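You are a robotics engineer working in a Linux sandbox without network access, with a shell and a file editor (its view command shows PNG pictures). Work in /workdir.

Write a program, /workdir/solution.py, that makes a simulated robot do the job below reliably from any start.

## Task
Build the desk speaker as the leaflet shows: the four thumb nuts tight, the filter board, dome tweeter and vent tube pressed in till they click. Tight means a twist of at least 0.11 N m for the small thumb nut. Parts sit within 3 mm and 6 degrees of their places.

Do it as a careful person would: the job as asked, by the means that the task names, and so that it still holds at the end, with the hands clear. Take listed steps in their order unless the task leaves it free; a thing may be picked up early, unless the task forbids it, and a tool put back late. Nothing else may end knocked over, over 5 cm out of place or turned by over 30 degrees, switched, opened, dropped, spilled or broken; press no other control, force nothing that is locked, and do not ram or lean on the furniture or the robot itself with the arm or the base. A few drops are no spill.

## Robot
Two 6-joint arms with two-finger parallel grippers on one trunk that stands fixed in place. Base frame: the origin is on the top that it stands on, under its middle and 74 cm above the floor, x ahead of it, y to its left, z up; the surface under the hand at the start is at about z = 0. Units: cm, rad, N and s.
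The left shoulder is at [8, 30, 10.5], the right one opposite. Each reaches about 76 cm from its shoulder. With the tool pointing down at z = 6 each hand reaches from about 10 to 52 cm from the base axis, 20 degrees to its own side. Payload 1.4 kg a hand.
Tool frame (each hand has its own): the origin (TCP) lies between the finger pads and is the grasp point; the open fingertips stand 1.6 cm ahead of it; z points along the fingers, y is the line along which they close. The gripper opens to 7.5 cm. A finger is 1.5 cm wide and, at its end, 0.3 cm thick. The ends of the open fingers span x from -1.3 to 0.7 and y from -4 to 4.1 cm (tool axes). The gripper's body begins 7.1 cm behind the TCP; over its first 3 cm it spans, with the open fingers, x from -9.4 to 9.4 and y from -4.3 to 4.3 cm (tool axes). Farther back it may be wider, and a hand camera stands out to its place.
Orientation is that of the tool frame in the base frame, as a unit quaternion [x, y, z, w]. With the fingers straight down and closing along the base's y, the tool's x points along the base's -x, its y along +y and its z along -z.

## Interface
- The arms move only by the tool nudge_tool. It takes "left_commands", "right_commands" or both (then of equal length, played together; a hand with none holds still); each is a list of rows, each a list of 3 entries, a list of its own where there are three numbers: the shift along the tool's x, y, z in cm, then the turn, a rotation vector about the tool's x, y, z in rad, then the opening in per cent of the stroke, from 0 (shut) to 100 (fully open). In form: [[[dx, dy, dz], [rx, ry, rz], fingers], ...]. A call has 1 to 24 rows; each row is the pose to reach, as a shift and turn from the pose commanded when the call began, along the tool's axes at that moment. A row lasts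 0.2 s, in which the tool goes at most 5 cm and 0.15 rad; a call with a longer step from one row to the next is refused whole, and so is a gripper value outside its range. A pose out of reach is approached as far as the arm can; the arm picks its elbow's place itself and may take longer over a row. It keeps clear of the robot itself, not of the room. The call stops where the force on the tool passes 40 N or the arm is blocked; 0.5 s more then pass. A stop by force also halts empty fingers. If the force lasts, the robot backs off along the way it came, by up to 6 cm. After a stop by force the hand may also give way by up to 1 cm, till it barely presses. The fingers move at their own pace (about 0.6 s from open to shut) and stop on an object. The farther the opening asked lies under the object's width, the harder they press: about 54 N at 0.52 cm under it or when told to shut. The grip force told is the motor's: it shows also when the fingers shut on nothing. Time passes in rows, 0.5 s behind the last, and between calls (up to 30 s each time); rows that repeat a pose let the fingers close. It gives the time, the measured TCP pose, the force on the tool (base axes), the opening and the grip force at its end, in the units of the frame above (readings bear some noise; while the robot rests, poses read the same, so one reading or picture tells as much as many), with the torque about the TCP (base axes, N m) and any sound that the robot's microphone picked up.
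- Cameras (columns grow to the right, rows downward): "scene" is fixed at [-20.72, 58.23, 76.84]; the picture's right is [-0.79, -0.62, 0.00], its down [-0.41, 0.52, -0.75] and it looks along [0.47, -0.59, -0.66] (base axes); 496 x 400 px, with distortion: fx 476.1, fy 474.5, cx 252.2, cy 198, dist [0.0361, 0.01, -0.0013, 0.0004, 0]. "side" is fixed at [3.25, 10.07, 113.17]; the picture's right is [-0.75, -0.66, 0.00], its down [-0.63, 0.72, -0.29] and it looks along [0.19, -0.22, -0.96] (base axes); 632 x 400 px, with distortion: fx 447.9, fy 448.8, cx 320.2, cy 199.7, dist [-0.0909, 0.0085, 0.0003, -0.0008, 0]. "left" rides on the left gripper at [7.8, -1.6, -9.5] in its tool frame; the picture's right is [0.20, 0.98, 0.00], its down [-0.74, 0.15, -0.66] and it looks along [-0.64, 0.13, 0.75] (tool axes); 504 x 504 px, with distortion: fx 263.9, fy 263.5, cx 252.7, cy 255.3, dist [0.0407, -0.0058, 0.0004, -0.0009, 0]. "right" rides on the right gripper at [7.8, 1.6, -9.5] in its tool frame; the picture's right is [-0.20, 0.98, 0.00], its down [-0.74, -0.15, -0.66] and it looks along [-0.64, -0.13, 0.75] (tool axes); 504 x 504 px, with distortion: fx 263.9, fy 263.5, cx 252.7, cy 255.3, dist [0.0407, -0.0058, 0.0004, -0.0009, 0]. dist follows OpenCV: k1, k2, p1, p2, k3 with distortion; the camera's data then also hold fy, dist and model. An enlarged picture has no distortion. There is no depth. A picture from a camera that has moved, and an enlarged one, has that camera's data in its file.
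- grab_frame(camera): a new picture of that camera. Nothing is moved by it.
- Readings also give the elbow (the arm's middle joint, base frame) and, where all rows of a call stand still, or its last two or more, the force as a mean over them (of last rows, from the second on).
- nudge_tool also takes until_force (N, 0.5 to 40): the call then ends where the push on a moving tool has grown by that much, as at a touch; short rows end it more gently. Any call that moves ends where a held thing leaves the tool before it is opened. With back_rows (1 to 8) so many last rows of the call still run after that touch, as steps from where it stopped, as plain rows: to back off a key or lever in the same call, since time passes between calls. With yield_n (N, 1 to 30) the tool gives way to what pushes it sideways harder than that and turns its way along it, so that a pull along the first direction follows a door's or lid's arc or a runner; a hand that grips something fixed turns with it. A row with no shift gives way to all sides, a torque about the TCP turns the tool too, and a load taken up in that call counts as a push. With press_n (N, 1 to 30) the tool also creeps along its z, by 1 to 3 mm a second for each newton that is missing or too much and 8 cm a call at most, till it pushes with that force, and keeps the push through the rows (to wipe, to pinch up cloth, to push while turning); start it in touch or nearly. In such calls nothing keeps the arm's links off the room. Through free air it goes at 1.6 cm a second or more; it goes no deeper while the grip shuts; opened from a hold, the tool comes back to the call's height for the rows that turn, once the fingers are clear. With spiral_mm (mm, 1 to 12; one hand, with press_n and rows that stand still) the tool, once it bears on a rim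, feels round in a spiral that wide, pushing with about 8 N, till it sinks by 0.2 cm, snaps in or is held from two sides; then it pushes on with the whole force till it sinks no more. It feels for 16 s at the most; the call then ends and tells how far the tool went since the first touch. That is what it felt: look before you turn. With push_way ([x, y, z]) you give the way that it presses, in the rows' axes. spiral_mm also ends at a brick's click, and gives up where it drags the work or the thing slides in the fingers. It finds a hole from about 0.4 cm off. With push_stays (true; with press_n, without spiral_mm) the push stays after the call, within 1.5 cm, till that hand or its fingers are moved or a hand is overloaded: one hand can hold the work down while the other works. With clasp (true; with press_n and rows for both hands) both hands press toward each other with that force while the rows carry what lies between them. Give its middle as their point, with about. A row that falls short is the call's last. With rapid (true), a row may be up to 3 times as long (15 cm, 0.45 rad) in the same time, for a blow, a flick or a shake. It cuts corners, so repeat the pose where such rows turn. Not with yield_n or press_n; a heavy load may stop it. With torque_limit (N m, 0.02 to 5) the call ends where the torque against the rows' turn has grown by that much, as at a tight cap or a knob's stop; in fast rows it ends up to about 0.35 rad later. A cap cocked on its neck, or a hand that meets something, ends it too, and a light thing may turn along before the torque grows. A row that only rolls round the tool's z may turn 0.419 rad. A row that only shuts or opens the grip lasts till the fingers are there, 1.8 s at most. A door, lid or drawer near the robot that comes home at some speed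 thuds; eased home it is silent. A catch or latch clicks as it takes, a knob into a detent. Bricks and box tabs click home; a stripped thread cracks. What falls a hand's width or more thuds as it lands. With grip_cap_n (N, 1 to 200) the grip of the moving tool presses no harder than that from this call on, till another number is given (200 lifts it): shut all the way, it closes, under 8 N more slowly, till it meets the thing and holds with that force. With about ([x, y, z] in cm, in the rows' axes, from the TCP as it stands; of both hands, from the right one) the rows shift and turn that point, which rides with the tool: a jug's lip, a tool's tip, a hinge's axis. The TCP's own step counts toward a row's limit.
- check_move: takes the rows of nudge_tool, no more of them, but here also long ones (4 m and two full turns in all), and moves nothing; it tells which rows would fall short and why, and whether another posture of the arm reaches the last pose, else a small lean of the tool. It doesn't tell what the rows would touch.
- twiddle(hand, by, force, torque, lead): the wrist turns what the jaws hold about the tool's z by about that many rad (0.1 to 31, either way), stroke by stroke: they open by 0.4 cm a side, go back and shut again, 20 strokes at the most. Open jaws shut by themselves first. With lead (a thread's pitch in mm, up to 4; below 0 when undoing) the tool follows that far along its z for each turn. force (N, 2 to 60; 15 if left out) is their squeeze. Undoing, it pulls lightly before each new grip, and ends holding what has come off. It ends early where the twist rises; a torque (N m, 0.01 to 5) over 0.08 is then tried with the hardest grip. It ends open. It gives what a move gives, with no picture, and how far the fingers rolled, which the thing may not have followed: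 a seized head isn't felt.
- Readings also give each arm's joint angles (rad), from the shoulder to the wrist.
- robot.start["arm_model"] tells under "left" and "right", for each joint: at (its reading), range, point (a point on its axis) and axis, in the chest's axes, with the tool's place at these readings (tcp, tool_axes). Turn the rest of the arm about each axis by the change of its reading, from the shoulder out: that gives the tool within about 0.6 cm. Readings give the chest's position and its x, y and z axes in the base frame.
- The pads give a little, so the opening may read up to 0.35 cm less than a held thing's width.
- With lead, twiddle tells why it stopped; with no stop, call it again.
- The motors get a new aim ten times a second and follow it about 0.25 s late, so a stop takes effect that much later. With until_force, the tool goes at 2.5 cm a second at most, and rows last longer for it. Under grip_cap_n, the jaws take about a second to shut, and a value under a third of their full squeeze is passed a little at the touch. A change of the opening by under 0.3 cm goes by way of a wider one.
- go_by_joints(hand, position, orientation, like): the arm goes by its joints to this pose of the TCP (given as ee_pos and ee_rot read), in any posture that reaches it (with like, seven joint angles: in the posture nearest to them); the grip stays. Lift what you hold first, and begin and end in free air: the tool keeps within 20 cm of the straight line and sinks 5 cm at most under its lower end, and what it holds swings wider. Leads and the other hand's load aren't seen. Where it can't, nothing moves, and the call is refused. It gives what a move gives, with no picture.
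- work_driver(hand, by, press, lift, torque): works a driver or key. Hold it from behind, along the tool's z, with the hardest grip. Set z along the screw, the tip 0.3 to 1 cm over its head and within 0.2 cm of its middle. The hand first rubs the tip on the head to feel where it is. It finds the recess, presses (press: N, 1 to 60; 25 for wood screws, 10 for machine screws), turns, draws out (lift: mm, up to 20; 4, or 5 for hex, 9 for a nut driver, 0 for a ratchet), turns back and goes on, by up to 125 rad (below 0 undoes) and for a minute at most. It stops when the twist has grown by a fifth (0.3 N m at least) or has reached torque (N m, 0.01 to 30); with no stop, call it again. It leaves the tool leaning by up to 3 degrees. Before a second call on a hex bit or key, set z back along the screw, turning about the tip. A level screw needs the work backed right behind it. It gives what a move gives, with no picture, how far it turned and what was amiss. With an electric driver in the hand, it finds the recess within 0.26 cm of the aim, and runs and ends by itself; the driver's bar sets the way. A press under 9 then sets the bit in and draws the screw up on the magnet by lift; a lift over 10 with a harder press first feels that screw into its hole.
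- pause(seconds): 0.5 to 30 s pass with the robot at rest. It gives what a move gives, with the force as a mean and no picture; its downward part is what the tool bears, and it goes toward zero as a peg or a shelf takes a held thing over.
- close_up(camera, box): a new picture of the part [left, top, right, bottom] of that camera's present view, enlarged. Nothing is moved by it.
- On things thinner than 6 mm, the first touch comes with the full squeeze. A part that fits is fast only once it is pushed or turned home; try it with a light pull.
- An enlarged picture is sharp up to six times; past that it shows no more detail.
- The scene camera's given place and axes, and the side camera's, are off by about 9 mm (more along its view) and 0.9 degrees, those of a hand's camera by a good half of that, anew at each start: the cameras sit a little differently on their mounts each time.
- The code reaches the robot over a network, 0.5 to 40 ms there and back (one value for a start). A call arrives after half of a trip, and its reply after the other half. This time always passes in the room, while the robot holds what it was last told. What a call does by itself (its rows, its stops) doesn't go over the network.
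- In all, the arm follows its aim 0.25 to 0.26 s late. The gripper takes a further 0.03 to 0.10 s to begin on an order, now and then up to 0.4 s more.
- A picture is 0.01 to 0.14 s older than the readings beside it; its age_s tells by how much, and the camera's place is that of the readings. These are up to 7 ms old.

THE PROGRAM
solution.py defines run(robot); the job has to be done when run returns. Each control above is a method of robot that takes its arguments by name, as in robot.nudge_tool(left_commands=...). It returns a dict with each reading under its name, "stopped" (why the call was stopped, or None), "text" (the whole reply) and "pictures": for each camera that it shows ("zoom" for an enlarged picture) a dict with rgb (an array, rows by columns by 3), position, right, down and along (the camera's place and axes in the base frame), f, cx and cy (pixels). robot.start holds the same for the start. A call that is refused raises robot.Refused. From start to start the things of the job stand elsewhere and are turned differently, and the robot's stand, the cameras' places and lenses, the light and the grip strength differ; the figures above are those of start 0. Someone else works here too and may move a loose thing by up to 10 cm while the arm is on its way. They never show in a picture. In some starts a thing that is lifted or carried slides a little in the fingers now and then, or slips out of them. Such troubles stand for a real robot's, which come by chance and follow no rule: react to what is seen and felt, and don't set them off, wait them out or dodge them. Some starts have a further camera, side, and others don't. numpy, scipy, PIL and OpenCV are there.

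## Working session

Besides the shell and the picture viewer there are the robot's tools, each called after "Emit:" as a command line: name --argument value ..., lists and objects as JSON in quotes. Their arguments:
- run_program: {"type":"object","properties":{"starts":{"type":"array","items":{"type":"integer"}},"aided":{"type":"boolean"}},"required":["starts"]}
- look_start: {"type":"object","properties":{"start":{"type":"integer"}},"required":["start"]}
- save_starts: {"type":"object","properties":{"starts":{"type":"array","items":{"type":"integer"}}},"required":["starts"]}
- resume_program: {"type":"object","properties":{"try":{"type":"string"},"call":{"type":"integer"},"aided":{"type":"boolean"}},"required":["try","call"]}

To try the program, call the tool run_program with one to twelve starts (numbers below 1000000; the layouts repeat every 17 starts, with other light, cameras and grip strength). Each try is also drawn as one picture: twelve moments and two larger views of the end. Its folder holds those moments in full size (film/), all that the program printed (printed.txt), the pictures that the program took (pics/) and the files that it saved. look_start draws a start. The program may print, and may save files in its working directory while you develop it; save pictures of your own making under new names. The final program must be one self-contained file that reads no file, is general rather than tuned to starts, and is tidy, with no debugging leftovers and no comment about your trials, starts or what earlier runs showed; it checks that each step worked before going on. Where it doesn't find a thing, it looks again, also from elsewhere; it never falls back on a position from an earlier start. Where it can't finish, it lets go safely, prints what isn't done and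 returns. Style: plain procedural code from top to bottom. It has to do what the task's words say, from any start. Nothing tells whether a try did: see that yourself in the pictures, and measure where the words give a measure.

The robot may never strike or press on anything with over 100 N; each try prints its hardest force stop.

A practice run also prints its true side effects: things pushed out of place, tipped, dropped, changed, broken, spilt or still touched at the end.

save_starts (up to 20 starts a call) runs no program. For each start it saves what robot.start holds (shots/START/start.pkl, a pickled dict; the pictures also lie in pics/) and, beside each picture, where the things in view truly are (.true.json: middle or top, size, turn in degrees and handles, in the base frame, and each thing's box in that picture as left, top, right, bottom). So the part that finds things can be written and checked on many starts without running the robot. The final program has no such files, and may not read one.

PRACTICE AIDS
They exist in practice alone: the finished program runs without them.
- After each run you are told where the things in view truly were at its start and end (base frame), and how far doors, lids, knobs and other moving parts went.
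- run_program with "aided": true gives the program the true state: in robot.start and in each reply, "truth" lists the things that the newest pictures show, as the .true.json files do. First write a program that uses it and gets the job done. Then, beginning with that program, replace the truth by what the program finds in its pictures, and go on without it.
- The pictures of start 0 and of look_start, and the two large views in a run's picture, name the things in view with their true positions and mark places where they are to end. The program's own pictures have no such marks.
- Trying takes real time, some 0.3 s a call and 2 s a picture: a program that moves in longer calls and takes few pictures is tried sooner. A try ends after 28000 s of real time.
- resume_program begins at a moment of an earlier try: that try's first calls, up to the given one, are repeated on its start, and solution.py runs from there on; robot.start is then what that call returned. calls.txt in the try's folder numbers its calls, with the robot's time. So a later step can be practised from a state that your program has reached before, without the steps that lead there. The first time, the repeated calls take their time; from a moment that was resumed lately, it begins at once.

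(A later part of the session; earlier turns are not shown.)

```bash
cd /workdir; cat src/3est.py src/4fit.py
```

```text
# ---------------------------------------------------------------- one Kalman filter for the arms' faults and the things' poses

ARM_STATES = 72
SLACK, OFFSET, SAG, PLAY, MOUNT = (np.arange(42 + 6 * k, 48 + 6 * k) for k in range(5))
SLACK_SPREAD = np.array([0.04] * 3 + [0.0018] * 3)
ARM_SPREAD = np.r_[[0.2] * 3, [0.012] * 3, np.tile([0.1] * 3 + [0.006] * 3, 6), SLACK_SPREAD,
                   [0.045] * 6, [0.01] * 6, [0.003] * 6, 0.3, 0.3, 0.6, [0.007] * 3]
FIT_NOISE = np.diag(np.square([0.012] * 3 + [0.0012] * 3))
LINK_MASSES = np.array([0, 0.6, 1.0, 0.6, 0.5, 0.9])


def true_tool(hand, q):
    """Where the tool really is at these joint readings, and how that depends on the state."""
    frames, states = chain(hand, q), W[hand]["states"]
    centres = (frames[1:-1, :3, 3] + frames[2:, :3, 3]) / 2
    E = np.eye(48, ARM_STATES)
    for k, frame in enumerate(frames[1:-1]):
        lever, axis = LINK_MASSES[k:] @ (centres[k:] - frame[:3, 3]), frame[:3, :3] @ AXES[k]
        torque = (axis[1] * lever[0] - axis[0] * lever[1]) / 40
        E[6 * k + 9:6 * k + 12, [OFFSET[k], SAG[k], PLAY[k]]] = np.outer(AXES[k], (SIGN[hand][k], torque, W[hand]["play"][k]))
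    frames = chain(hand, q, (E @ W["x"][states]).reshape(8, 6))
    back, J = inv(frames[-1]), np.zeros((6, len(W["x"])))
    J[:, states] = np.hstack([adjoint(back @ frame) for frame in frames]) @ E
    return frames[-1], J


def readings_for(hand, T):
    """The joint readings at which the tool really is at this pose."""
    aim = T
    for _ in range(4):
        q = joint_angles(hand, aim) - W["x"][W[hand]["states"][OFFSET]]
        aim = aim @ inv(true_tool(hand, q)[0]) @ T
    return q


def placed(thing):
    """Pose of a hand, camera or thing in the base frame, and how that depends on the state."""
    if thing is None:
        return np.eye(4), np.zeros((6, len(W["x"])))
    if "q" in thing:
        return true_tool(thing["hand"], thing["q"])
    (T, J), slot = placed(thing["on"]), thing["slot"]
    offset = thing["T"] @ twist(W["x"][slot])
    J = adjoint(inv(offset)) @ J
    J[:, slot] += np.eye(6)
    return T @ offset, J


def where(thing):
    return placed(thing)[0]


def relative(viewer, thing):
    """Pose of a thing as seen from another, how that depends on the state, and its covariance."""
    (V, by_viewer), (T, by_thing) = placed(viewer), placed(thing)
    J = by_thing - adjoint(inv(T) @ V) @ by_viewer
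    return inv(V) @ T, J, J @ W["P"] @ J.T + FIT_NOISE


def put(thing, on, T, spread):
    """Forgets a thing's pose and starts from this one, given in the frame of what it is on."""
    if "slot" not in thing:
        thing["slot"] = np.arange(6) + len(W["x"])
        W["x"], W["P"] = np.pad(W["x"], (0, 6)), np.pad(W["P"], (0, 6))
    slot = thing["slot"]
    W["x"][slot], W["P"][slot], W["P"][:, slot] = 0, 0, 0
    thing.update(on=on, T=T)
    loosen(thing, spread)


def loosen(thing, spread):
    W["P"][np.ix_(thing["slot"], thing["slot"])] += np.diag(np.square(spread)) if np.ndim(spread) == 1 else spread


def fuse(camera, thing, T, information):
    """Iterated update with a fitted pose and the information of its edges."""
    x, P = W["x"], W["P"]
    for _ in range(3):
        expected, J, S = relative(camera, thing)
        W["x"] = x + P @ J.T @ np.linalg.solve(S, untwist(inv(expected) @ T) + J @ (W["x"] - x))
    P = P - P @ J.T @ np.linalg.solve(np.eye(6) + information @ S, information) @ J @ P
    W["P"] = (P + P.T) / 2


def read_arms(reply):
    for hand in HANDS:
        arm = W[hand]
        q = np.delete(np.array(reply[hand + "_joint angles"], float), 2)
        frames = chain(hand, q)
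        J = np.array([np.cross(s * frame[:3, :3] @ axis, frames[-1, :3, 3] - frame[:3, 3]) for frame, axis, s in zip(frames[1:], AXES, SIGN[hand])])
        q = q + J @ np.linalg.solve(J.T @ J + 100 * np.eye(3), reply[hand + "_ee_pos"] - frames[-1, :3, 3])
        moved, slack = q - arm.get("q", q), arm["states"][SLACK]
        kept = np.exp(-np.linalg.norm(moved) / 0.4)
        W["x"][slack] *= kept
        W["P"][slack] *= kept
        W["P"][:, slack] *= kept
        W["P"][slack, slack] += (1 - kept ** 2) * SLACK_SPREAD ** 2
        gap = reply[hand + "_finger_gap"]
        arm.update(q=q, play=np.clip(arm["play"] + moved * SIGN[hand] / 0.004, -1, 1), gap=gap)
        if abs(gap - arm.get("drawn", -1)) > 0.01:
            arm.update(shape=gripper_shape(hand, gap), drawn=gap)


def begin(robot):
    W.clear()
    W.update(robot=robot, x=np.zeros(2 * ARM_STATES), P=np.diag(np.tile(ARM_SPREAD, 2) ** 2), rng=np.random.default_rng(0),
             working=None, clicks=0, views=[], unseen=np.ones(len(CELLS)), cameras={})
    for k, hand in enumerate(HANDS):
        W[hand] = dict(hand=hand, kind="gripper", states=np.arange(ARM_STATES) + k * ARM_STATES, play=np.zeros(6), opening=7.5, load=None)
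        W["cameras"][hand] = dict(name=hand, on=W[hand], T=camera_mount(hand), slot=W[hand]["states"][MOUNT])
    for name, picture in robot.start["pictures"].items():
        if name not in HANDS:
            W["cameras"][name] = dict(name=name)
            axes = np.array([picture["right"], picture["down"], picture["along"]]).T
            put(W["cameras"][name], None, twist(untwist(pose(axes, picture["position"]))), [0.6, 0.6, 1.2, 0.012, 0.012, 0.012])
        W["cameras"][name].update(balance=np.array([4.8, 0, 0]), trust=1e-4, focal=picture["f"], centre=(picture["cx"], picture["cy"]),
                                  size=np.array(picture["rgb"].shape[1::-1]))
    W["things"] = [dict(kind=kind, shape=SHAPES[kind], state="missing", failed=[]) for kind in PARTS]
    read_arms(robot.start)
    for hand in HANDS:
        W[hand]["aimed"] = chain(hand, W[hand]["q"])[-1]
# ---------------------------------------------------------------- fitting a shape to a picture

def cast(scene, rays):
    """Depth, colour and index of what the camera's rays meet first; scene lists (shape, pose in the camera)."""
    depth, colour, which = np.full(len(rays), 1e4), np.zeros(len(rays), int), np.full(len(rays), -1)
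    unit = rays / np.linalg.norm(rays, axis=1)[:, None]
    for n, (body, T) in enumerate(scene):
        centre = apply(T, body["middle"])
        near = np.nonzero(centre @ centre - np.maximum(unit @ centre, 0) ** 2 < body["radius"] ** 2)[0]
        if not len(near):
            continue
        normals = body["planes"][:, :3]
        slope = (rays[near] @ T[:3, :3]).astype(np.float32) @ normals.T + np.float32(1e-9)
        t = -(normals @ inv(T)[:3, 3] + body["planes"][:, 3]).astype(np.float32) / slope
        enter = np.maximum.reduceat(np.where(slope < 0, t, -1e4), body["starts"], axis=1)
        leave = np.minimum.reduceat(np.where(slope > 0, t, 1e4), body["starts"], axis=1)
        tint = np.tile(body["colour"], (len(near), 1))
        for h in np.nonzero(body["hole"])[0]:
            first, last = enter[:, h:h + 1], leave[:, h:h + 1]
            inside = (first < last) & (enter[:, :h] > first - 0.01) & (enter[:, :h] < last) & ~body["hole"][:h]
            enter[:, :h] = np.where(inside, last + 0.005, enter[:, :h])
            tint[:, :h][inside] = body["colour"][h]
        enter[(enter >= leave) | (enter < 0) | body["hole"]] = 1e4
        nearest = np.arange(len(near)), enter.argmin(1)
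        front = enter[nearest] < depth[near]
        depth[near[front]], colour[near[front]], which[near[front]] = enter[nearest][front], tint[nearest][front], n
    return depth, colour, which


def tones(rgb):
    v = np.log(np.asarray(rgb, np.float32) + 8)
    return np.stack([v.mean(-1), v[..., 0] - v[..., 1], v[..., 2] - v[..., 1]], -1)


def likeness(image, colour):
    mean, spread = np.array(COLOURS[colour], np.float32)
    return 1 / (1 + np.sum(((image - mean) / spread) ** 2, -1) / 6) ** 3


def colour_map(view, colour):
    if colour not in view["maps"]:
        view["maps"][colour] = likeness(view["image"], colour)
    return view["maps"][colour]


def lookup(image, uv):
    return cv2.remap(image, np.ascontiguousarray(uv, np.float32), None, cv2.INTER_LINEAR)


def project(view, points):
    return points[..., :2] / np.maximum(points[..., 2:], 0.1) * view["focal"] + view["centre"]


def rays_of(view, uv):
    return np.c_[(uv - view["centre"]) / view["focal"], np.ones(len(uv))]


def in_view(view, uv, margin):
    return np.all((uv > margin) & (uv < view["size"] - 1 - margin), -1)


def flow(view, T, points):
    """Motion of the body's points in the picture for a small shift and turn of the body in its own axes."""
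    p = apply(T, points)
    J = np.zeros((len(p), 2, 3))
    J[:, [0, 1], [0, 1]], J[:, :, 2] = view["focal"] / p[:, 2:], -view["focal"] * p[:, :2] / p[:, 2:] ** 2
    J = J @ T[:3, :3]
    return np.concatenate([J, np.cross(points[:, None], J)], 2)


def outline(view, body, T, others, count):
    """Points on the visible edges of a body, their normals in the picture and the colours at both sides."""
    a, b = body["points"][body["ends"][:, 0]], body["points"][body["ends"][:, 1]]
    facing = np.einsum("ijk,ik->ij", body["faces"], inv(T)[:3, 3] - a) > 0
    edge = (facing[:, 0] != facing[:, 1]) | (np.sum(body["faces"][:, 0] * body["faces"][:, 1], 1) < 0.8)
    edge &= (apply(T, a)[:, 2] > 1) & (apply(T, b)[:, 2] > 1)
    a, b = a[edge], b[edge]
    along = project(view, apply(T, b)) - project(view, apply(T, a))
    length = np.minimum(np.linalg.norm(along, axis=1), 1200) + 1e-6
    marks = np.arange(0.5, length.sum(), max(2.0, length.sum() / count))
    k = np.searchsorted(np.cumsum(length), marks)
    points = a[k] + ((np.cumsum(length)[k] - marks) / length[k])[:, None] * (b - a)[k]
    z, uv = apply(T, points)[:, 2], project(view, apply(T, points))
    normal = along[k, ::-1] * [1, -1] / (np.linalg.norm(along[k], axis=1)[:, None] + 1e-9)
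    scene = [(body, T)] + others
    keep = np.nonzero(in_view(view, uv, 5))[0]
    keep = keep[cast(scene, rays_of(view, uv[keep]))[0] > z[keep] - 0.06]
    beside = np.vstack([uv[keep] - 2 * normal[keep], uv[keep] + 2 * normal[keep]])
    depth, colour, which = (v.reshape(2, -1) for v in cast(scene, rays_of(view, beside)))
    z, step = z[keep], 2 * z[keep] / view["focal"][0]
    shows = (colour[0] != colour[1]) | (np.abs(np.sum(z / depth, 0) - 2) * z > 0.5 * step)
    good = shows & np.any(which == 0, 0) & np.all((which == 0) | (depth > z - 3 * step), 0)
    return points[keep[good]], uv[keep[good]], normal[keep[good]], colour[:, good]


def colour_scores(view, body, T, others, shifts, reach):
    """How well the colours at both sides of the edges agree, for each small change of the pose."""
    points, uv, normal, _ = outline(view, body, T, others, 500)
    if len(uv) < 8:
        return np.full(len(shifts), -4.0)
    probes = np.vstack([uv - reach * normal, uv + reach * normal])
    colours = cast([(body, T)] + others, rays_of(view, probes))[1]
    J = np.tile(flow(view, T, points), (2, 1, 1)).astype(np.float32)
    places = probes.astype(np.float32) + np.einsum("nia,ka->kni", J, shifts.astype(np.float32), optimize=True)
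    scores = [np.log(0.03 + lookup(colour_map(view, COLOUR_NAMES[c]), places[:, colours == c])).sum(1) for c in np.unique(colours)]
    return sum(scores) / len(probes)


def blur_of(view, body, T, cov):
    """By how many pixels the body may be off."""
    J = flow(view, T, body["middle"] + np.vstack([np.eye(3), -np.eye(3)]) * body["radius"] * 0.3)
    return np.sqrt(np.median(np.einsum("nia,ab,nib->n", J, cov, J)))


def search(view, body, T, cov, others):
    """Coarse pose, by drawing poses ever closer round those whose colours agree best."""
    x, spread, weights = np.zeros(6), cov, np.linspace(1, 0.05, 25) ** 2
    scale = view["focal"][0] / max(apply(T, body["middle"])[2], 3)
    for turn in range(6):
        shifts = W["rng"].standard_normal((1500 if turn < 2 else 500, 6)) @ np.linalg.cholesky(spread).T
        reach = np.clip(0.4 * blur_of(view, body, T, spread), 2, max(2, min(0.45, body["radius"] / 6) * scale))
        draws = x + shifts
        scores = 60 * colour_scores(view, body, T @ twist(x), others, shifts, reach) - 0.5 * np.sum(draws @ np.linalg.inv(cov) * draws, 1)
        best = draws[np.argsort(-scores)[:25]]
        x, spread = weights @ best / weights.sum(), 0.8 * np.cov(best.T, aweights=weights) + 0.12 * spread
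    return T @ twist(x)


def edge_candidates(view, uv, normal, colours):
    """Offsets along each normal where an edge shows, and how much it looks like the expected one."""
    line = uv[:, None] + np.arange(-13, 14)[None, :, None] * normal[:, None]
    rgb = sum(lookup(view["smooth"], line + k * normal[:, None, ::-1] * [1, -1]) for k in (-1, 0, 1)) / 3
    profile, change = tones(rgb) - view["balance"], rgb[:, 4:-2] - rgb[:, 2:-4]
    step = np.sqrt(change.mean(2) ** 2 + 2 * (change[..., 0] - change[..., 1]) ** 2 + (change[..., 2] - change[..., 1]) ** 2)
    power = 1 / (1 + (0.08 * (rgb[:, 3:-3].mean(2) + 25) / (step + 1e-6)) ** 2)
    for side, beside in zip(colours, (profile[:, :-6], profile[:, 6:])):
        for c in np.unique(side):
            power[side == c] *= 0.1 + likeness(beside[side == c], COLOUR_NAMES[c]) ** 0.5
    before, middle, after = step[:, :-2], step[:, 1:-1], step[:, 2:]
    peak = (middle >= before) & (middle > after)
    offsets = np.arange(-9, 10) + 0.5 * (before - after) / np.minimum(before - 2 * middle + after, -1e-6)
    return np.where(peak, offsets, 99), power[:, 1:-1] * peak


def refine(view, body, T, prior, cov, others):
    """Gauss-Newton fit of the edges. Returns the pose, its information and the share of the edges found."""
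    belief = np.linalg.inv(cov)
    for span in (9, 5, 3, 2):
        points, uv, normal, colours = outline(view, body, T, others, 1600)
        if len(uv) < 8:
            return T, np.zeros((6, 6)), 0.0
        offsets, power = edge_candidates(view, uv, normal, colours)
        J = np.einsum("ni,nia->na", normal, flow(view, T, points)) * [1, 1, 1, 1, 1, not body["turned"]]
        x, gap = np.zeros(6), untwist(inv(prior) @ T)
        for width in np.geomspace(span, span / 2, 4):
            error = offsets - (J @ x)[:, None]
            weight = power / (1 + (error / width) ** 2) ** 2
            chosen = np.arange(len(uv)), weight.argmax(1)
            w = weight[chosen] * min(1, 40 / (weight[chosen].sum() + 1e-9)) / max(0.7, width / 2) ** 2
            information = (J.T * w) @ J
            x = x + np.linalg.solve(information + belief, J.T @ (w * error[chosen]) - belief @ (gap + x))
        T = T @ twist(x)
    return T, information, float(np.mean(weight[chosen] > 0.12))


def agreement(view, body, T, others):
    """The share of a body that is in sight, how many pixels that is, and the share of them in the body's colours."""
    corners = apply(T, body["points"])
    if corners[:, 2].max() < 2:
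        return 0, 0, 0
    corners = project(view, corners[corners[:, 2] > 1])
    low, high = np.clip(corners.min(0), -300, 800), np.clip(corners.max(0), -300, 800)
    uv = np.stack(np.meshgrid(*np.linspace(low, high, 24).T), -1).reshape(-1, 2)
    uv = uv[cast([(body, T)], rays_of(view, uv))[2] == 0]
    _, colours, which = cast([(body, T)] + others, rays_of(view, uv))
    seen = (which == 0) & in_view(view, uv, 2)
    if not seen.any():
        return 0, 0, 0
    pixels, colours, matches = lookup(view["image"], uv[None, seen])[0], colours[seen], 0
    for c in np.unique(colours):
        matches += np.sum(likeness(pixels[colours == c], COLOUR_NAMES[c]) > np.maximum(0.04, likeness(pixels[colours == c], "mat")))
    return seen.mean(), seen.sum() * np.prod(high - low) / 23 ** 2, matches / seen.sum()
```

```bash
cd /workdir; cat src/5see.py src/7survey.py
```

```text
# ---------------------------------------------------------------- looking at things and finding them

PARTS = ["cabinet", "baffle", "holder", "driver", "brace", "ring", "tweeter", "tube", "board"] + ["nut"] * 4 + ["dowel"] * 4
# The colour that gives a thing away: its name, the size of the patch and how high that lies.
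MARKS = {"cabinet": ("oak", 12, 4), "baffle": ("oak", 11, 2), "holder": ("pale", 8, 1.8), "driver": ("yellow", 5, 4), "brace": ("ply", 4, 1),
         "ring": ("grey", 4, 2), "tweeter": ("black", 4, 2.3), "tube": ("slate", 3, 3), "board": ("blue", 1.8, 2), "nut": ("brass", 1.5, 1),
         "dowel": ("walnut", 0.8, 1.5)}
# How often a thing looks the same in one turn about its z; 0 for round things.
SYMMETRY = {"cabinet": 1, "baffle": 1, "holder": 1, "driver": 4, "brace": 2, "board": 1, "ring": 0, "tweeter": 0, "tube": 0, "nut": 0, "dowel": 0}
GRID_X, GRID_Y = np.arange(-25.0, 100), np.arange(-85.0, 100)
CELLS = np.stack(np.meshgrid(GRID_X, GRID_Y, [0.0], indexing="ij"), -1).reshape(-1, 3)


def known(*states):
    return [thing for thing in W["things"] if thing["state"] in (states or ("loose", "held", "fitted"))]


def one(kind):
    return next(thing for thing in W["things"] if thing["kind"] == kind)


def limbs(hand):
    frames = chain(hand, W[hand]["q"] + W["x"][W[hand]["states"][OFFSET]])
    return list(zip(LIMBS, frames[[0, 2, 3, 4, 5]]))


def scene_of(view, skip=None):
    back = inv(where(view["camera"]))
    bodies = [(SHAPES["mat"], np.eye(4)), (MAST, np.eye(4))] + limbs("left") + limbs("right")
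    bodies += [(thing["shape"], where(thing)) for thing in [W["left"], W["right"]] + known() if thing is not skip]
    return [(body, back @ T) for body, T in bodies]


def develop(name, picture):
    """Takes out a picture's distortion and colour cast; the green mat is the reference."""
    camera, rgb = W["cameras"][name], picture["rgb"]
    focal, centre = np.array([picture["f"], picture.get("fy", picture["f"])]), np.array([picture["cx"], picture["cy"]])
    if picture.get("dist") is not None:
        K = np.array([[focal[0], 0, centre[0]], [0, focal[1], centre[1]], [0, 0, 1]])
        maps = cv2.initUndistortRectifyMap(K, np.array(picture["dist"], float), None, K, rgb.shape[1::-1], cv2.CV_32FC1)
        rgb = cv2.remap(rgb, *maps, cv2.INTER_LINEAR, borderMode=cv2.BORDER_REPLICATE)
    smooth = cv2.GaussianBlur(rgb.astype(np.float32), (0, 0), 0.7)
    image = tones(smooth)
    green = image[(np.abs(image[..., 1] + 0.205) < 0.11) & (np.abs(image[..., 2] + 0.18) < 0.1)]
    weight = len(green) / image[..., 0].size * min(1, 264 / focal[0]) ** 2
    if len(green) > 200:
        camera["balance"] += (np.median(green, 0) - COLOURS["mat"][0] - camera["balance"]) * weight / (weight + camera["trust"])
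        camera["trust"] = min(1.0, camera["trust"] + weight)
    return dict(camera=camera, smooth=smooth, image=(image - camera["balance"]).astype(np.float32), balance=camera["balance"].copy(),
                pic=DEV["pics"],  #DEV
                focal=focal, centre=centre, size=np.array(rgb.shape[1::-1]), maps={})


def snap(name, points=None):
    """A new picture from a camera, enlarged round these points of the base frame if there are any."""
    if points is None:
        return develop(name, call("grab_frame", camera=name)["pictures"][name])
    camera = W["cameras"][name]
    uv, size = project(camera, apply(inv(where(camera)), points)), camera["size"]
    half = np.clip(np.ptp(uv, axis=0).max() / 2 + 12, 45, size.min() / 2 - 1)
    middle = np.clip((uv.min(0) + uv.max(0)) / 2, half, size - half - 1)
    return develop(name, call("close_up", camera=name, box=np.r_[middle - half, middle + half].tolist())["pictures"]["zoom"])


def around(thing, margin):
    """Corners of a box round a thing."""
    points = apply(where(thing), thing["shape"]["points"])
    return np.stack(np.meshgrid(*np.c_[points.min(0) - margin, points.max(0) + margin]), -1).reshape(-1, 3)


def bolt_turn(view, T, others):
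    """How far the driver is turned from a pose, by the light that comes through its four bolt holes; None if they don't show."""
    angles = np.radians(np.arange(45, 405, 0.25))
    points = apply(T, np.c_[4.7 * np.cos(angles), 4.7 * np.sin(angles), np.full(len(angles), 3.82)])
    uv = project(view, points)
    depth, _, which = cast([(SHAPES["driver"], T)] + others, rays_of(view, uv))
    clear = minimum_filter1d((which == 0) & (depth > points[:, 2] - 0.6) & in_view(view, uv, 3), 21, mode="wrap")
    ring = lookup(view["image"], uv[None])[0]
    light = (ring - median_filter(ring, (101, 1), mode="wrap")) * (1, 2, 2)
    light = np.where(light[:, 0] > -0.03, np.minimum(np.linalg.norm(light, axis=1), 0.35), 0) * clear
    folded = gaussian_filter1d(light.reshape(4, -1).sum(0), 5, mode="wrap")
    peak = folded.argmax()
    folded = np.roll(folded, 180 - peak) - np.median(folded)
    note("bolts", peak / 4, folded[180], np.delete(folded, np.s_[150:211]).max(), view["focal"][0] / points[0, 2])  #DEV
    if view["focal"][0] < 7 * points[0, 2] or folded[180] < max(0.15, 1.5 * np.delete(folded, np.s_[150:211]).max()):
        return None
    offset = np.average(np.arange(-20, 21), weights=np.maximum(folded[160:201] - 0.3 * folded[180], 0))
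    return np.radians(((peak + offset) / 4 + 45) % 90 - 45)


def best_fit(view, thing, others, T, cov, enough, gate):
    """Share of the edges found, pose, information and share of right colours of the best fit near a pose."""
    body, best = thing["shape"], (0, T, None, 0)
    blur = blur_of(view, body, T, cov)
    for attempt in range(3 if blur > 4 else 2):
        start = search(view, body, T, 2 * cov, others) if blur > 4 or attempt else T
        fitted, information, share = refine(view, body, start, T, cov, others)
        change, colours = untwist(inv(T) @ fitted), agreement(view, body, fitted, others)[2]
        if change @ np.linalg.solve(cov, change) < gate and colours > 0.5 and share > best[0]:
            best = share, fitted, information, colours
        if best[0] > enough + 0.15 * (blur > 8):
            break
    note_fit(view, thing, T, best, blur, cov, others)  #DEV
    return best


def accept(view, thing, fit, others):
    _, T, information, _ = fit
    turn = bolt_turn(view, T, others) if thing["kind"] == "driver" else None
    if turn is not None:
        note("bolt turn", np.degrees(turn))  #DEV
        loosen(thing, [0, 0, 0, 0, 0, abs(turn) if abs(turn) > 0.025 else 0])
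        T, information = T @ at(0, 0, 0, turn), information + np.diag([0, 0, 0, 0, 0, 0.006 ** -2])
    fuse(view["camera"], thing, T, information)


def sight(view, thing, least=0.4):
    """Fits a thing where it is expected. True if it is there, False if it plainly isn't, None if the picture can't tell."""
    others, (T, _, cov) = scene_of(view, thing), relative(view["camera"], thing)
    part, pixels, match = agreement(view, thing["shape"], T, others)
    if pixels < 40 or part < 0.25 and pixels < 5000:
        return None
    fit = best_fit(view, thing, others, T, cov, least + 0.1, 45)
    if fit[0] > least:
        accept(view, thing, fit, others)
        return True
    return False if match < 0.35 and part > 0.6 and pixels > 80 else None


def resting(T, sideways, yaw, kind):
    """Covariance, in a thing's own axes, of a thing that rests on the bench."""
    height, lean = (0.6, 0.05) if kind == "baffle" else (0.02, 0.002)
    A = adjoint(pose(T[:3, :3].T))
    return A @ np.diag(np.square([sideways, sideways, height, lean, lean, yaw])) @ A.T


def ways_to_rest(kind):
    return [at(0, 0, 0.8 if kind == "baffle" else 0)]


def unexplained(view):
    """Mask of the pixels in which nothing known stands before the bench."""
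    columns, rows = (np.arange(1.5, n, 4) for n in view["size"])
    which = cast(scene_of(view), rays_of(view, np.stack(np.meshgrid(columns, rows), -1).reshape(-1, 2)))[2]
    return cv2.resize((which == 0).reshape(len(rows), -1).astype(np.float32), tuple(view["size"].tolist()))


def spots_of(view, kind, free):
    """Places on the bench where the picture shows a patch of the thing's colour."""
    colour, size, height = MARKS[kind]
    step, camera = size / 4, where(view["camera"])
    grid = np.stack(np.meshgrid(np.arange(-18, 92, step), np.arange(-75, 90, step), [height], indexing="ij"), -1)[:, :, 0]
    seen = apply(inv(camera), grid)
    uv = project(view, seen)
    sharp = (seen[..., 2] > 4) & (view["focal"][0] * size > (4 if size < 2 else 14) * seen[..., 2]) & (camera[2, 3] > 0.25 * seen[..., 2])
    patch = np.minimum(1, 3 * lookup(colour_map(view, colour) * (colour_map(view, "mat") < 0.15) * free, uv)) * sharp
    mat = cv2.blur(lookup(colour_map(view, "mat"), uv), (13, 13))
    score, spots = (cv2.blur(patch, (4, 4)) - 0.8 * cv2.blur(patch, (13, 13))) * (mat > 0.08), []
    while len(spots) < 6 and score.max() > 0.22:
        i, j = np.unravel_index(score.argmax(), score.shape)
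        spots.append(grid[i, j])
        score[np.linalg.norm(grid - grid[i, j], axis=2) < max(1.1 * size, 2.5)] = 0
    return spots


def discover(view, thing, spot):
    """Tries whether a missing thing lies at a spot, in each way and turn."""
    kind, body, others = thing["kind"], thing["shape"], scene_of(view)
    back, size, trials = inv(where(view["camera"])), MARKS[kind][1], []
    steps = np.linspace(-1, 1, 15) * max(0.6 * size, 1.6)
    shifts = np.stack(np.meshgrid(steps, steps, [0.0]), -1).reshape(-1, 3)
    reach = max(2, min(0.6, body["radius"] / 6) * view["focal"][0] / apply(back, spot)[2])
    for rest in ways_to_rest(kind):
        folds = 1 if abs(rest[2, 2]) < 0.99 else 0 if body["turned"] else SYMMETRY[kind]
        for yaw in np.arange(0, 2 * np.pi / folds - 0.01, np.pi / 10) if folds else [0]:
            T = at(spot[0], spot[1], 0, yaw) @ rest
            scores = colour_scores(view, body, back @ T, others, np.c_[shifts @ T[:3, :3], 0 * shifts], reach)
            trials.append((scores.max(), at(*shifts[scores.argmax()]) @ T))
    best = (0, None, None)
    for score, T in sorted(trials, key=lambda trial: -trial[0])[:3]:
        put(thing, None, T, resting(T, max(0.1 * size, 0.35), 0.15, kind))
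        expected, _, cov = relative(view["camera"], thing)
        start = search(view, body, expected, resting(T, max(0.1 * size, 0.35), 0.15, kind) + 0.05 * cov, others)
        fitted, information, share = refine(view, body, start, expected, cov, others)
        part, pixels, match = agreement(view, body, fitted, others)
        note("try", view["camera"]["name"], kind, T[:2, 3], f"score {score:.2f} share {share:.2f} part {part:.2f} px {pixels:.0f} match {match:.2f}")  #DEV
        change = untwist(inv(expected) @ fitted)
        if part > 0.55 and pixels > 50 and match > 0.75 and share > best[0] and change @ np.linalg.solve(cov, change) < 30:
            best = share, fitted, information
    if best[0] < 0.5:
        return False
    T = inv(back) @ best[1]
    rest = max(ways_to_rest(kind), key=lambda way: way[2, :3] @ T[2, :3])
    T = upright(T @ inv(rest), 0) @ rest
    for other in known():
        if other["kind"] == kind and np.linalg.norm(where(other)[:3, 3] - T[:3, 3]) < 1 + 3 * doubt(view["camera"], other):
            return False
    put(thing, None, T, resting(T, 6, 0.5, kind))
    fuse(view["camera"], thing, *refine(view, body, best[1], *relative(view["camera"], thing)[::2], others)[:2])
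    thing["state"] = "loose"
    note_found(thing)  #DEV
    if kind == "holder" and one("brace")["state"] == "missing":
        thing["shape"], one("brace")["state"] = SHAPES["empty holder"], "loose"
        put(one("brace"), thing, at(0, 0, 0.6), [0.06, 0.4, 0.05, 0.003, 0.02, 0.01])
    return True


def lose(thing):
    note("lost", thing["kind"], where(thing)[:3, 3])  #DEV
    W["unseen"] = np.maximum(W["unseen"], np.where(np.linalg.norm(CELLS - where(thing)[:3, 3], axis=1) < 14, 6, 0.3))
    thing["state"] = "missing"


def doubt(viewer, thing):
    """By how many cm a thing may be off, as seen from a camera or hand."""
    return np.sqrt(np.trace(relative(viewer, thing)[2][:3, :3]))


def observe(view, kinds=PARTS):
    """Checks the loose things in a picture, looks for the missing ones and notes what it shows of the bench."""
    for thing in known("loose"):
        unsure = doubt(view["camera"], thing)
        if thing["kind"] in kinds and unsure < 0.7 * thing["shape"]["radius"] and sight(view, thing, 0.45) is False and unsure < 1:
            lose(thing)
    free, back = unexplained(view), inv(where(view["camera"]))
    for kind in dict.fromkeys(thing["kind"] for thing in known("missing") if thing["kind"] in kinds):
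        if kind == "brace" and one("holder")["state"] == "missing":
            continue
        for spot in spots_of(view, kind, free):
            thing = next((thing for thing in known("missing") if thing["kind"] == kind), None)
            if thing and lookup(free, project(view, apply(back, spot))[None, None]) > 0.3 and discover(view, thing, spot):
                free = unexplained(view)
    note_bench(view, free)


def note_bench(view, free):
    """Keeps where a picture shows the mat and where something white, as the wall and the leaflet are."""
    image, camera = view["image"], dict(view["camera"])
    if camera["on"] is not None:
        camera["on"] = dict(hand=camera["name"], q=camera["on"]["q"])
    white = ((image[..., 0] > 0.15) & (np.abs(image[..., 1]) < 0.09) & (np.abs(image[..., 2]) < 0.13)).astype(np.float32)
    mat = (cv2.blur((colour_map(view, "mat") > 0.08).astype(np.float32), (5, 5)) > 0.85).astype(np.float32)
    masks = np.dstack([mat, cv2.blur(white, (15, 15)) > 0.4, free > 0.9]).astype(np.uint8)
    W["views"] = W["views"][:30] + [dict(camera=camera, masks=masks, focal=view["focal"], centre=view["centre"])]
    seen = apply(inv(where(camera)), CELLS)
    scale = view["focal"][0] / np.linalg.norm(seen, axis=1) * (seen[:, 2] > 1) * in_view(view, project(view, seen), 0)
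    if camera["on"] is not None:
        W["unseen"] *= 1 - np.interp(scale, (2, 6), (0, 1)) * np.where(masks_at(W["views"][-1], seen)[:, 2], 0.8, 0.3)
    map_bench()


def masks_at(view, seen):
    return lookup(view["masks"], project(view, seen)[None])[0] * (seen[:, 2:] > 1)


def map_bench():
    """Works out which cells are bare mat, and how high the white obstacles can be."""
    votes, height = np.zeros((len(CELLS), 3)), np.full(len(CELLS), 45.0)
    for view in W["views"]:
        back = inv(where(view["camera"]))
        masks = masks_at(view, apply(back, CELLS))
        votes += masks * masks[:, 2:]
        for z in (2, 4, 7, 10, 14, 18, 24, 30):
            height = np.where(masks_at(view, apply(back, CELLS + (0, 0, z)))[:, 0], np.minimum(height, z), height)
    grid = (len(GRID_X), len(GRID_Y))
    W["bare"] = votes[:, 0] > 0.3 * votes[:, 2]
    white = ((votes[:, 1] > 0.45 * votes[:, 2]) & ~W["bare"]).astype(np.uint8).reshape(grid)
    white = cv2.morphologyEx(cv2.morphologyEx(white, cv2.MORPH_OPEN, np.ones((3, 3))), cv2.MORPH_CLOSE, np.ones((15, 15)))
    tall = cv2.morphologyEx((white * (~W["bare"] * height).reshape(grid)).astype(np.float32), cv2.MORPH_OPEN, np.ones((5, 5)))
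    W["tall"] = cv2.dilate(tall, np.ones((11, 11)))
    outside, inside = (cv2.distanceTransform(mask.astype(np.uint8), cv2.DIST_L2, 5) for mask in (tall < 5, tall >= 5))
    W["to tall"] = outside - inside
    W["sighted"] = votes[:, 2] > 0
# ---------------------------------------------------------------- getting to know the arms and the bench

LANDMARKS = ("cabinet", "baffle", "holder", "driver")
# Reach, height, tilt and roll of the tool when its camera scans the bench.
LOOKOUTS = [(30, 22, 0.4, 0), (24, 15, 0.05, 0), (36, 24, 0.5, 0), (46, 21, 0.55, 0), (17, 14, 0, 0)]
LOOKOUTS += [(reach, height, tilt, k * roll) for reach, height, tilt, roll in ((30, 15, 0.08, 1.9), (40, 18, 0.25, 1.3), (32, 20, 0.3, 0.9)) for k in SIDES]


def lookouts(hand, worth, points, done):
    """Clear postures for looking, best first by the worth of the points that come into view."""
    lens, found = dict(focal=264.0, centre=252.0), []
    for turn in np.arange(-1.8, 1.81, 0.3):
        for lookout in LOOKOUTS:
            q = posture(hand, turn, *lookout)
            if joint_room(q) > 0.03 and all(np.abs(q - other).max() > 0.5 for other in done):
                seen = apply(inv(where(dict(W["cameras"][hand], on=dict(hand=hand, q=q)))), points)
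                u, v = project(lens, seen).T
                shown = (seen[:, 2] > 5) & (u > 20) & (u < 484) & (v > 20) & (v < np.interp(np.abs(u - 270), (60, 110, 190), (330, 250, 310)))
                gain = worth[shown] @ np.interp(264 / np.linalg.norm(seen[shown], axis=1), (2.5, 6), (0, 1))
                found.append((gain / (1 + 0.08 * np.abs(q - W[hand]["q"]).sum()), q))
    body, bodies = riding_points(hand), obstacles(hand, arms=False)
    for gain, q in sorted(found, key=lambda entry: -entry[0]):
        under = apply(chain(hand, q)[-1], body[:, :3])
        if on_grid(W["sighted"] | (np.abs(CELLS[:, 1]) < 36) & (CELLS[:, 0] < 45), under).mean() > 0.6 and clearance(hand, [q], body, bodies)[0] > 1.8:
            yield gain, q


def scan(hand, worth, points, done):
    """Goes to the best lookout that can be reached and takes in what is seen from there."""
    use(hand)
    for gain, q in islice(lookouts(hand, worth, points, done), 12):
        if gain > 0.5 and travel(hand, q):
            note("scan", hand, gain)  #DEV
            done.append(q)
            observe(snap(hand))
            return True
    return False


def find_fingers(hand):
    """Learns how the camera sits on its mount from the fingers in its picture."""
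    for opening in (7.4, 2.5):
        set_fingers(hand, opening)
        tips = [(x, y * (opening / 2 + 1.5), z) for x, z in ((0.7, 3), (0.7, -4), (-4, -3)) for y in SIDES]
        sight(snap(hand, apply(where(W[hand]), tips)), W[hand], 0.3)


def calibrate():
    """Finds the big things, and learns each arm's faults by looking at them from several postures."""
    for name in W["cameras"]:
        if name not in HANDS:
            observe(develop(name, W["robot"].start["pictures"][name]), LANDMARKS)
    for hand in HANDS:
        note_bench(*(lambda view: (view, unexplained(view)))(develop(hand, W["robot"].start["pictures"][hand])))
    for hand in HANDS:
        travel(hand, posture(hand, 0, 28, 14, 0.05))
        find_fingers(hand)
        park(hand)
    for hand in HANDS:
        done = []
        for _ in range(3):
            marks = [thing for thing in known("loose") if thing["kind"] in LANDMARKS]
            points = np.vstack([around(thing, 0) for thing in marks] or [CELLS[::50]])
            scan(hand, np.ones(len(points)), points, done)


def survey(wanted, scans=16):
    """Scans the bench where it has been seen least, until wanted() holds."""
    apart = np.array([np.linalg.norm(CELLS - BASE[hand], axis=1) for hand in HANDS])
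    done = {hand: [] for hand in HANDS}
    for _ in range(scans):
        if wanted():
            break
        near_mat = cv2.dilate(W["bare"].reshape(len(GRID_X), -1).astype(np.uint8), np.ones((7, 7))).ravel() > 0
        worth = W["unseen"] * (apart.min(0) < 80) * (apart.min(0) > 14) * np.where(near_mat, 1, 0.25 * ~W["sighted"]) * (W["to tall"].ravel() > 0)
        offers = [(gain * (1.3 if hand == W["working"] else 1), hand) for hand in HANDS
                  for gain, _ in islice(lookouts(hand, 5 * worth[::5], CELLS[::5], done[hand]), 1)]
        if not offers or not scan(max(offers)[1], 5 * worth[::5], CELLS[::5], done[max(offers)[1]]):
            break
    return wanted()
```

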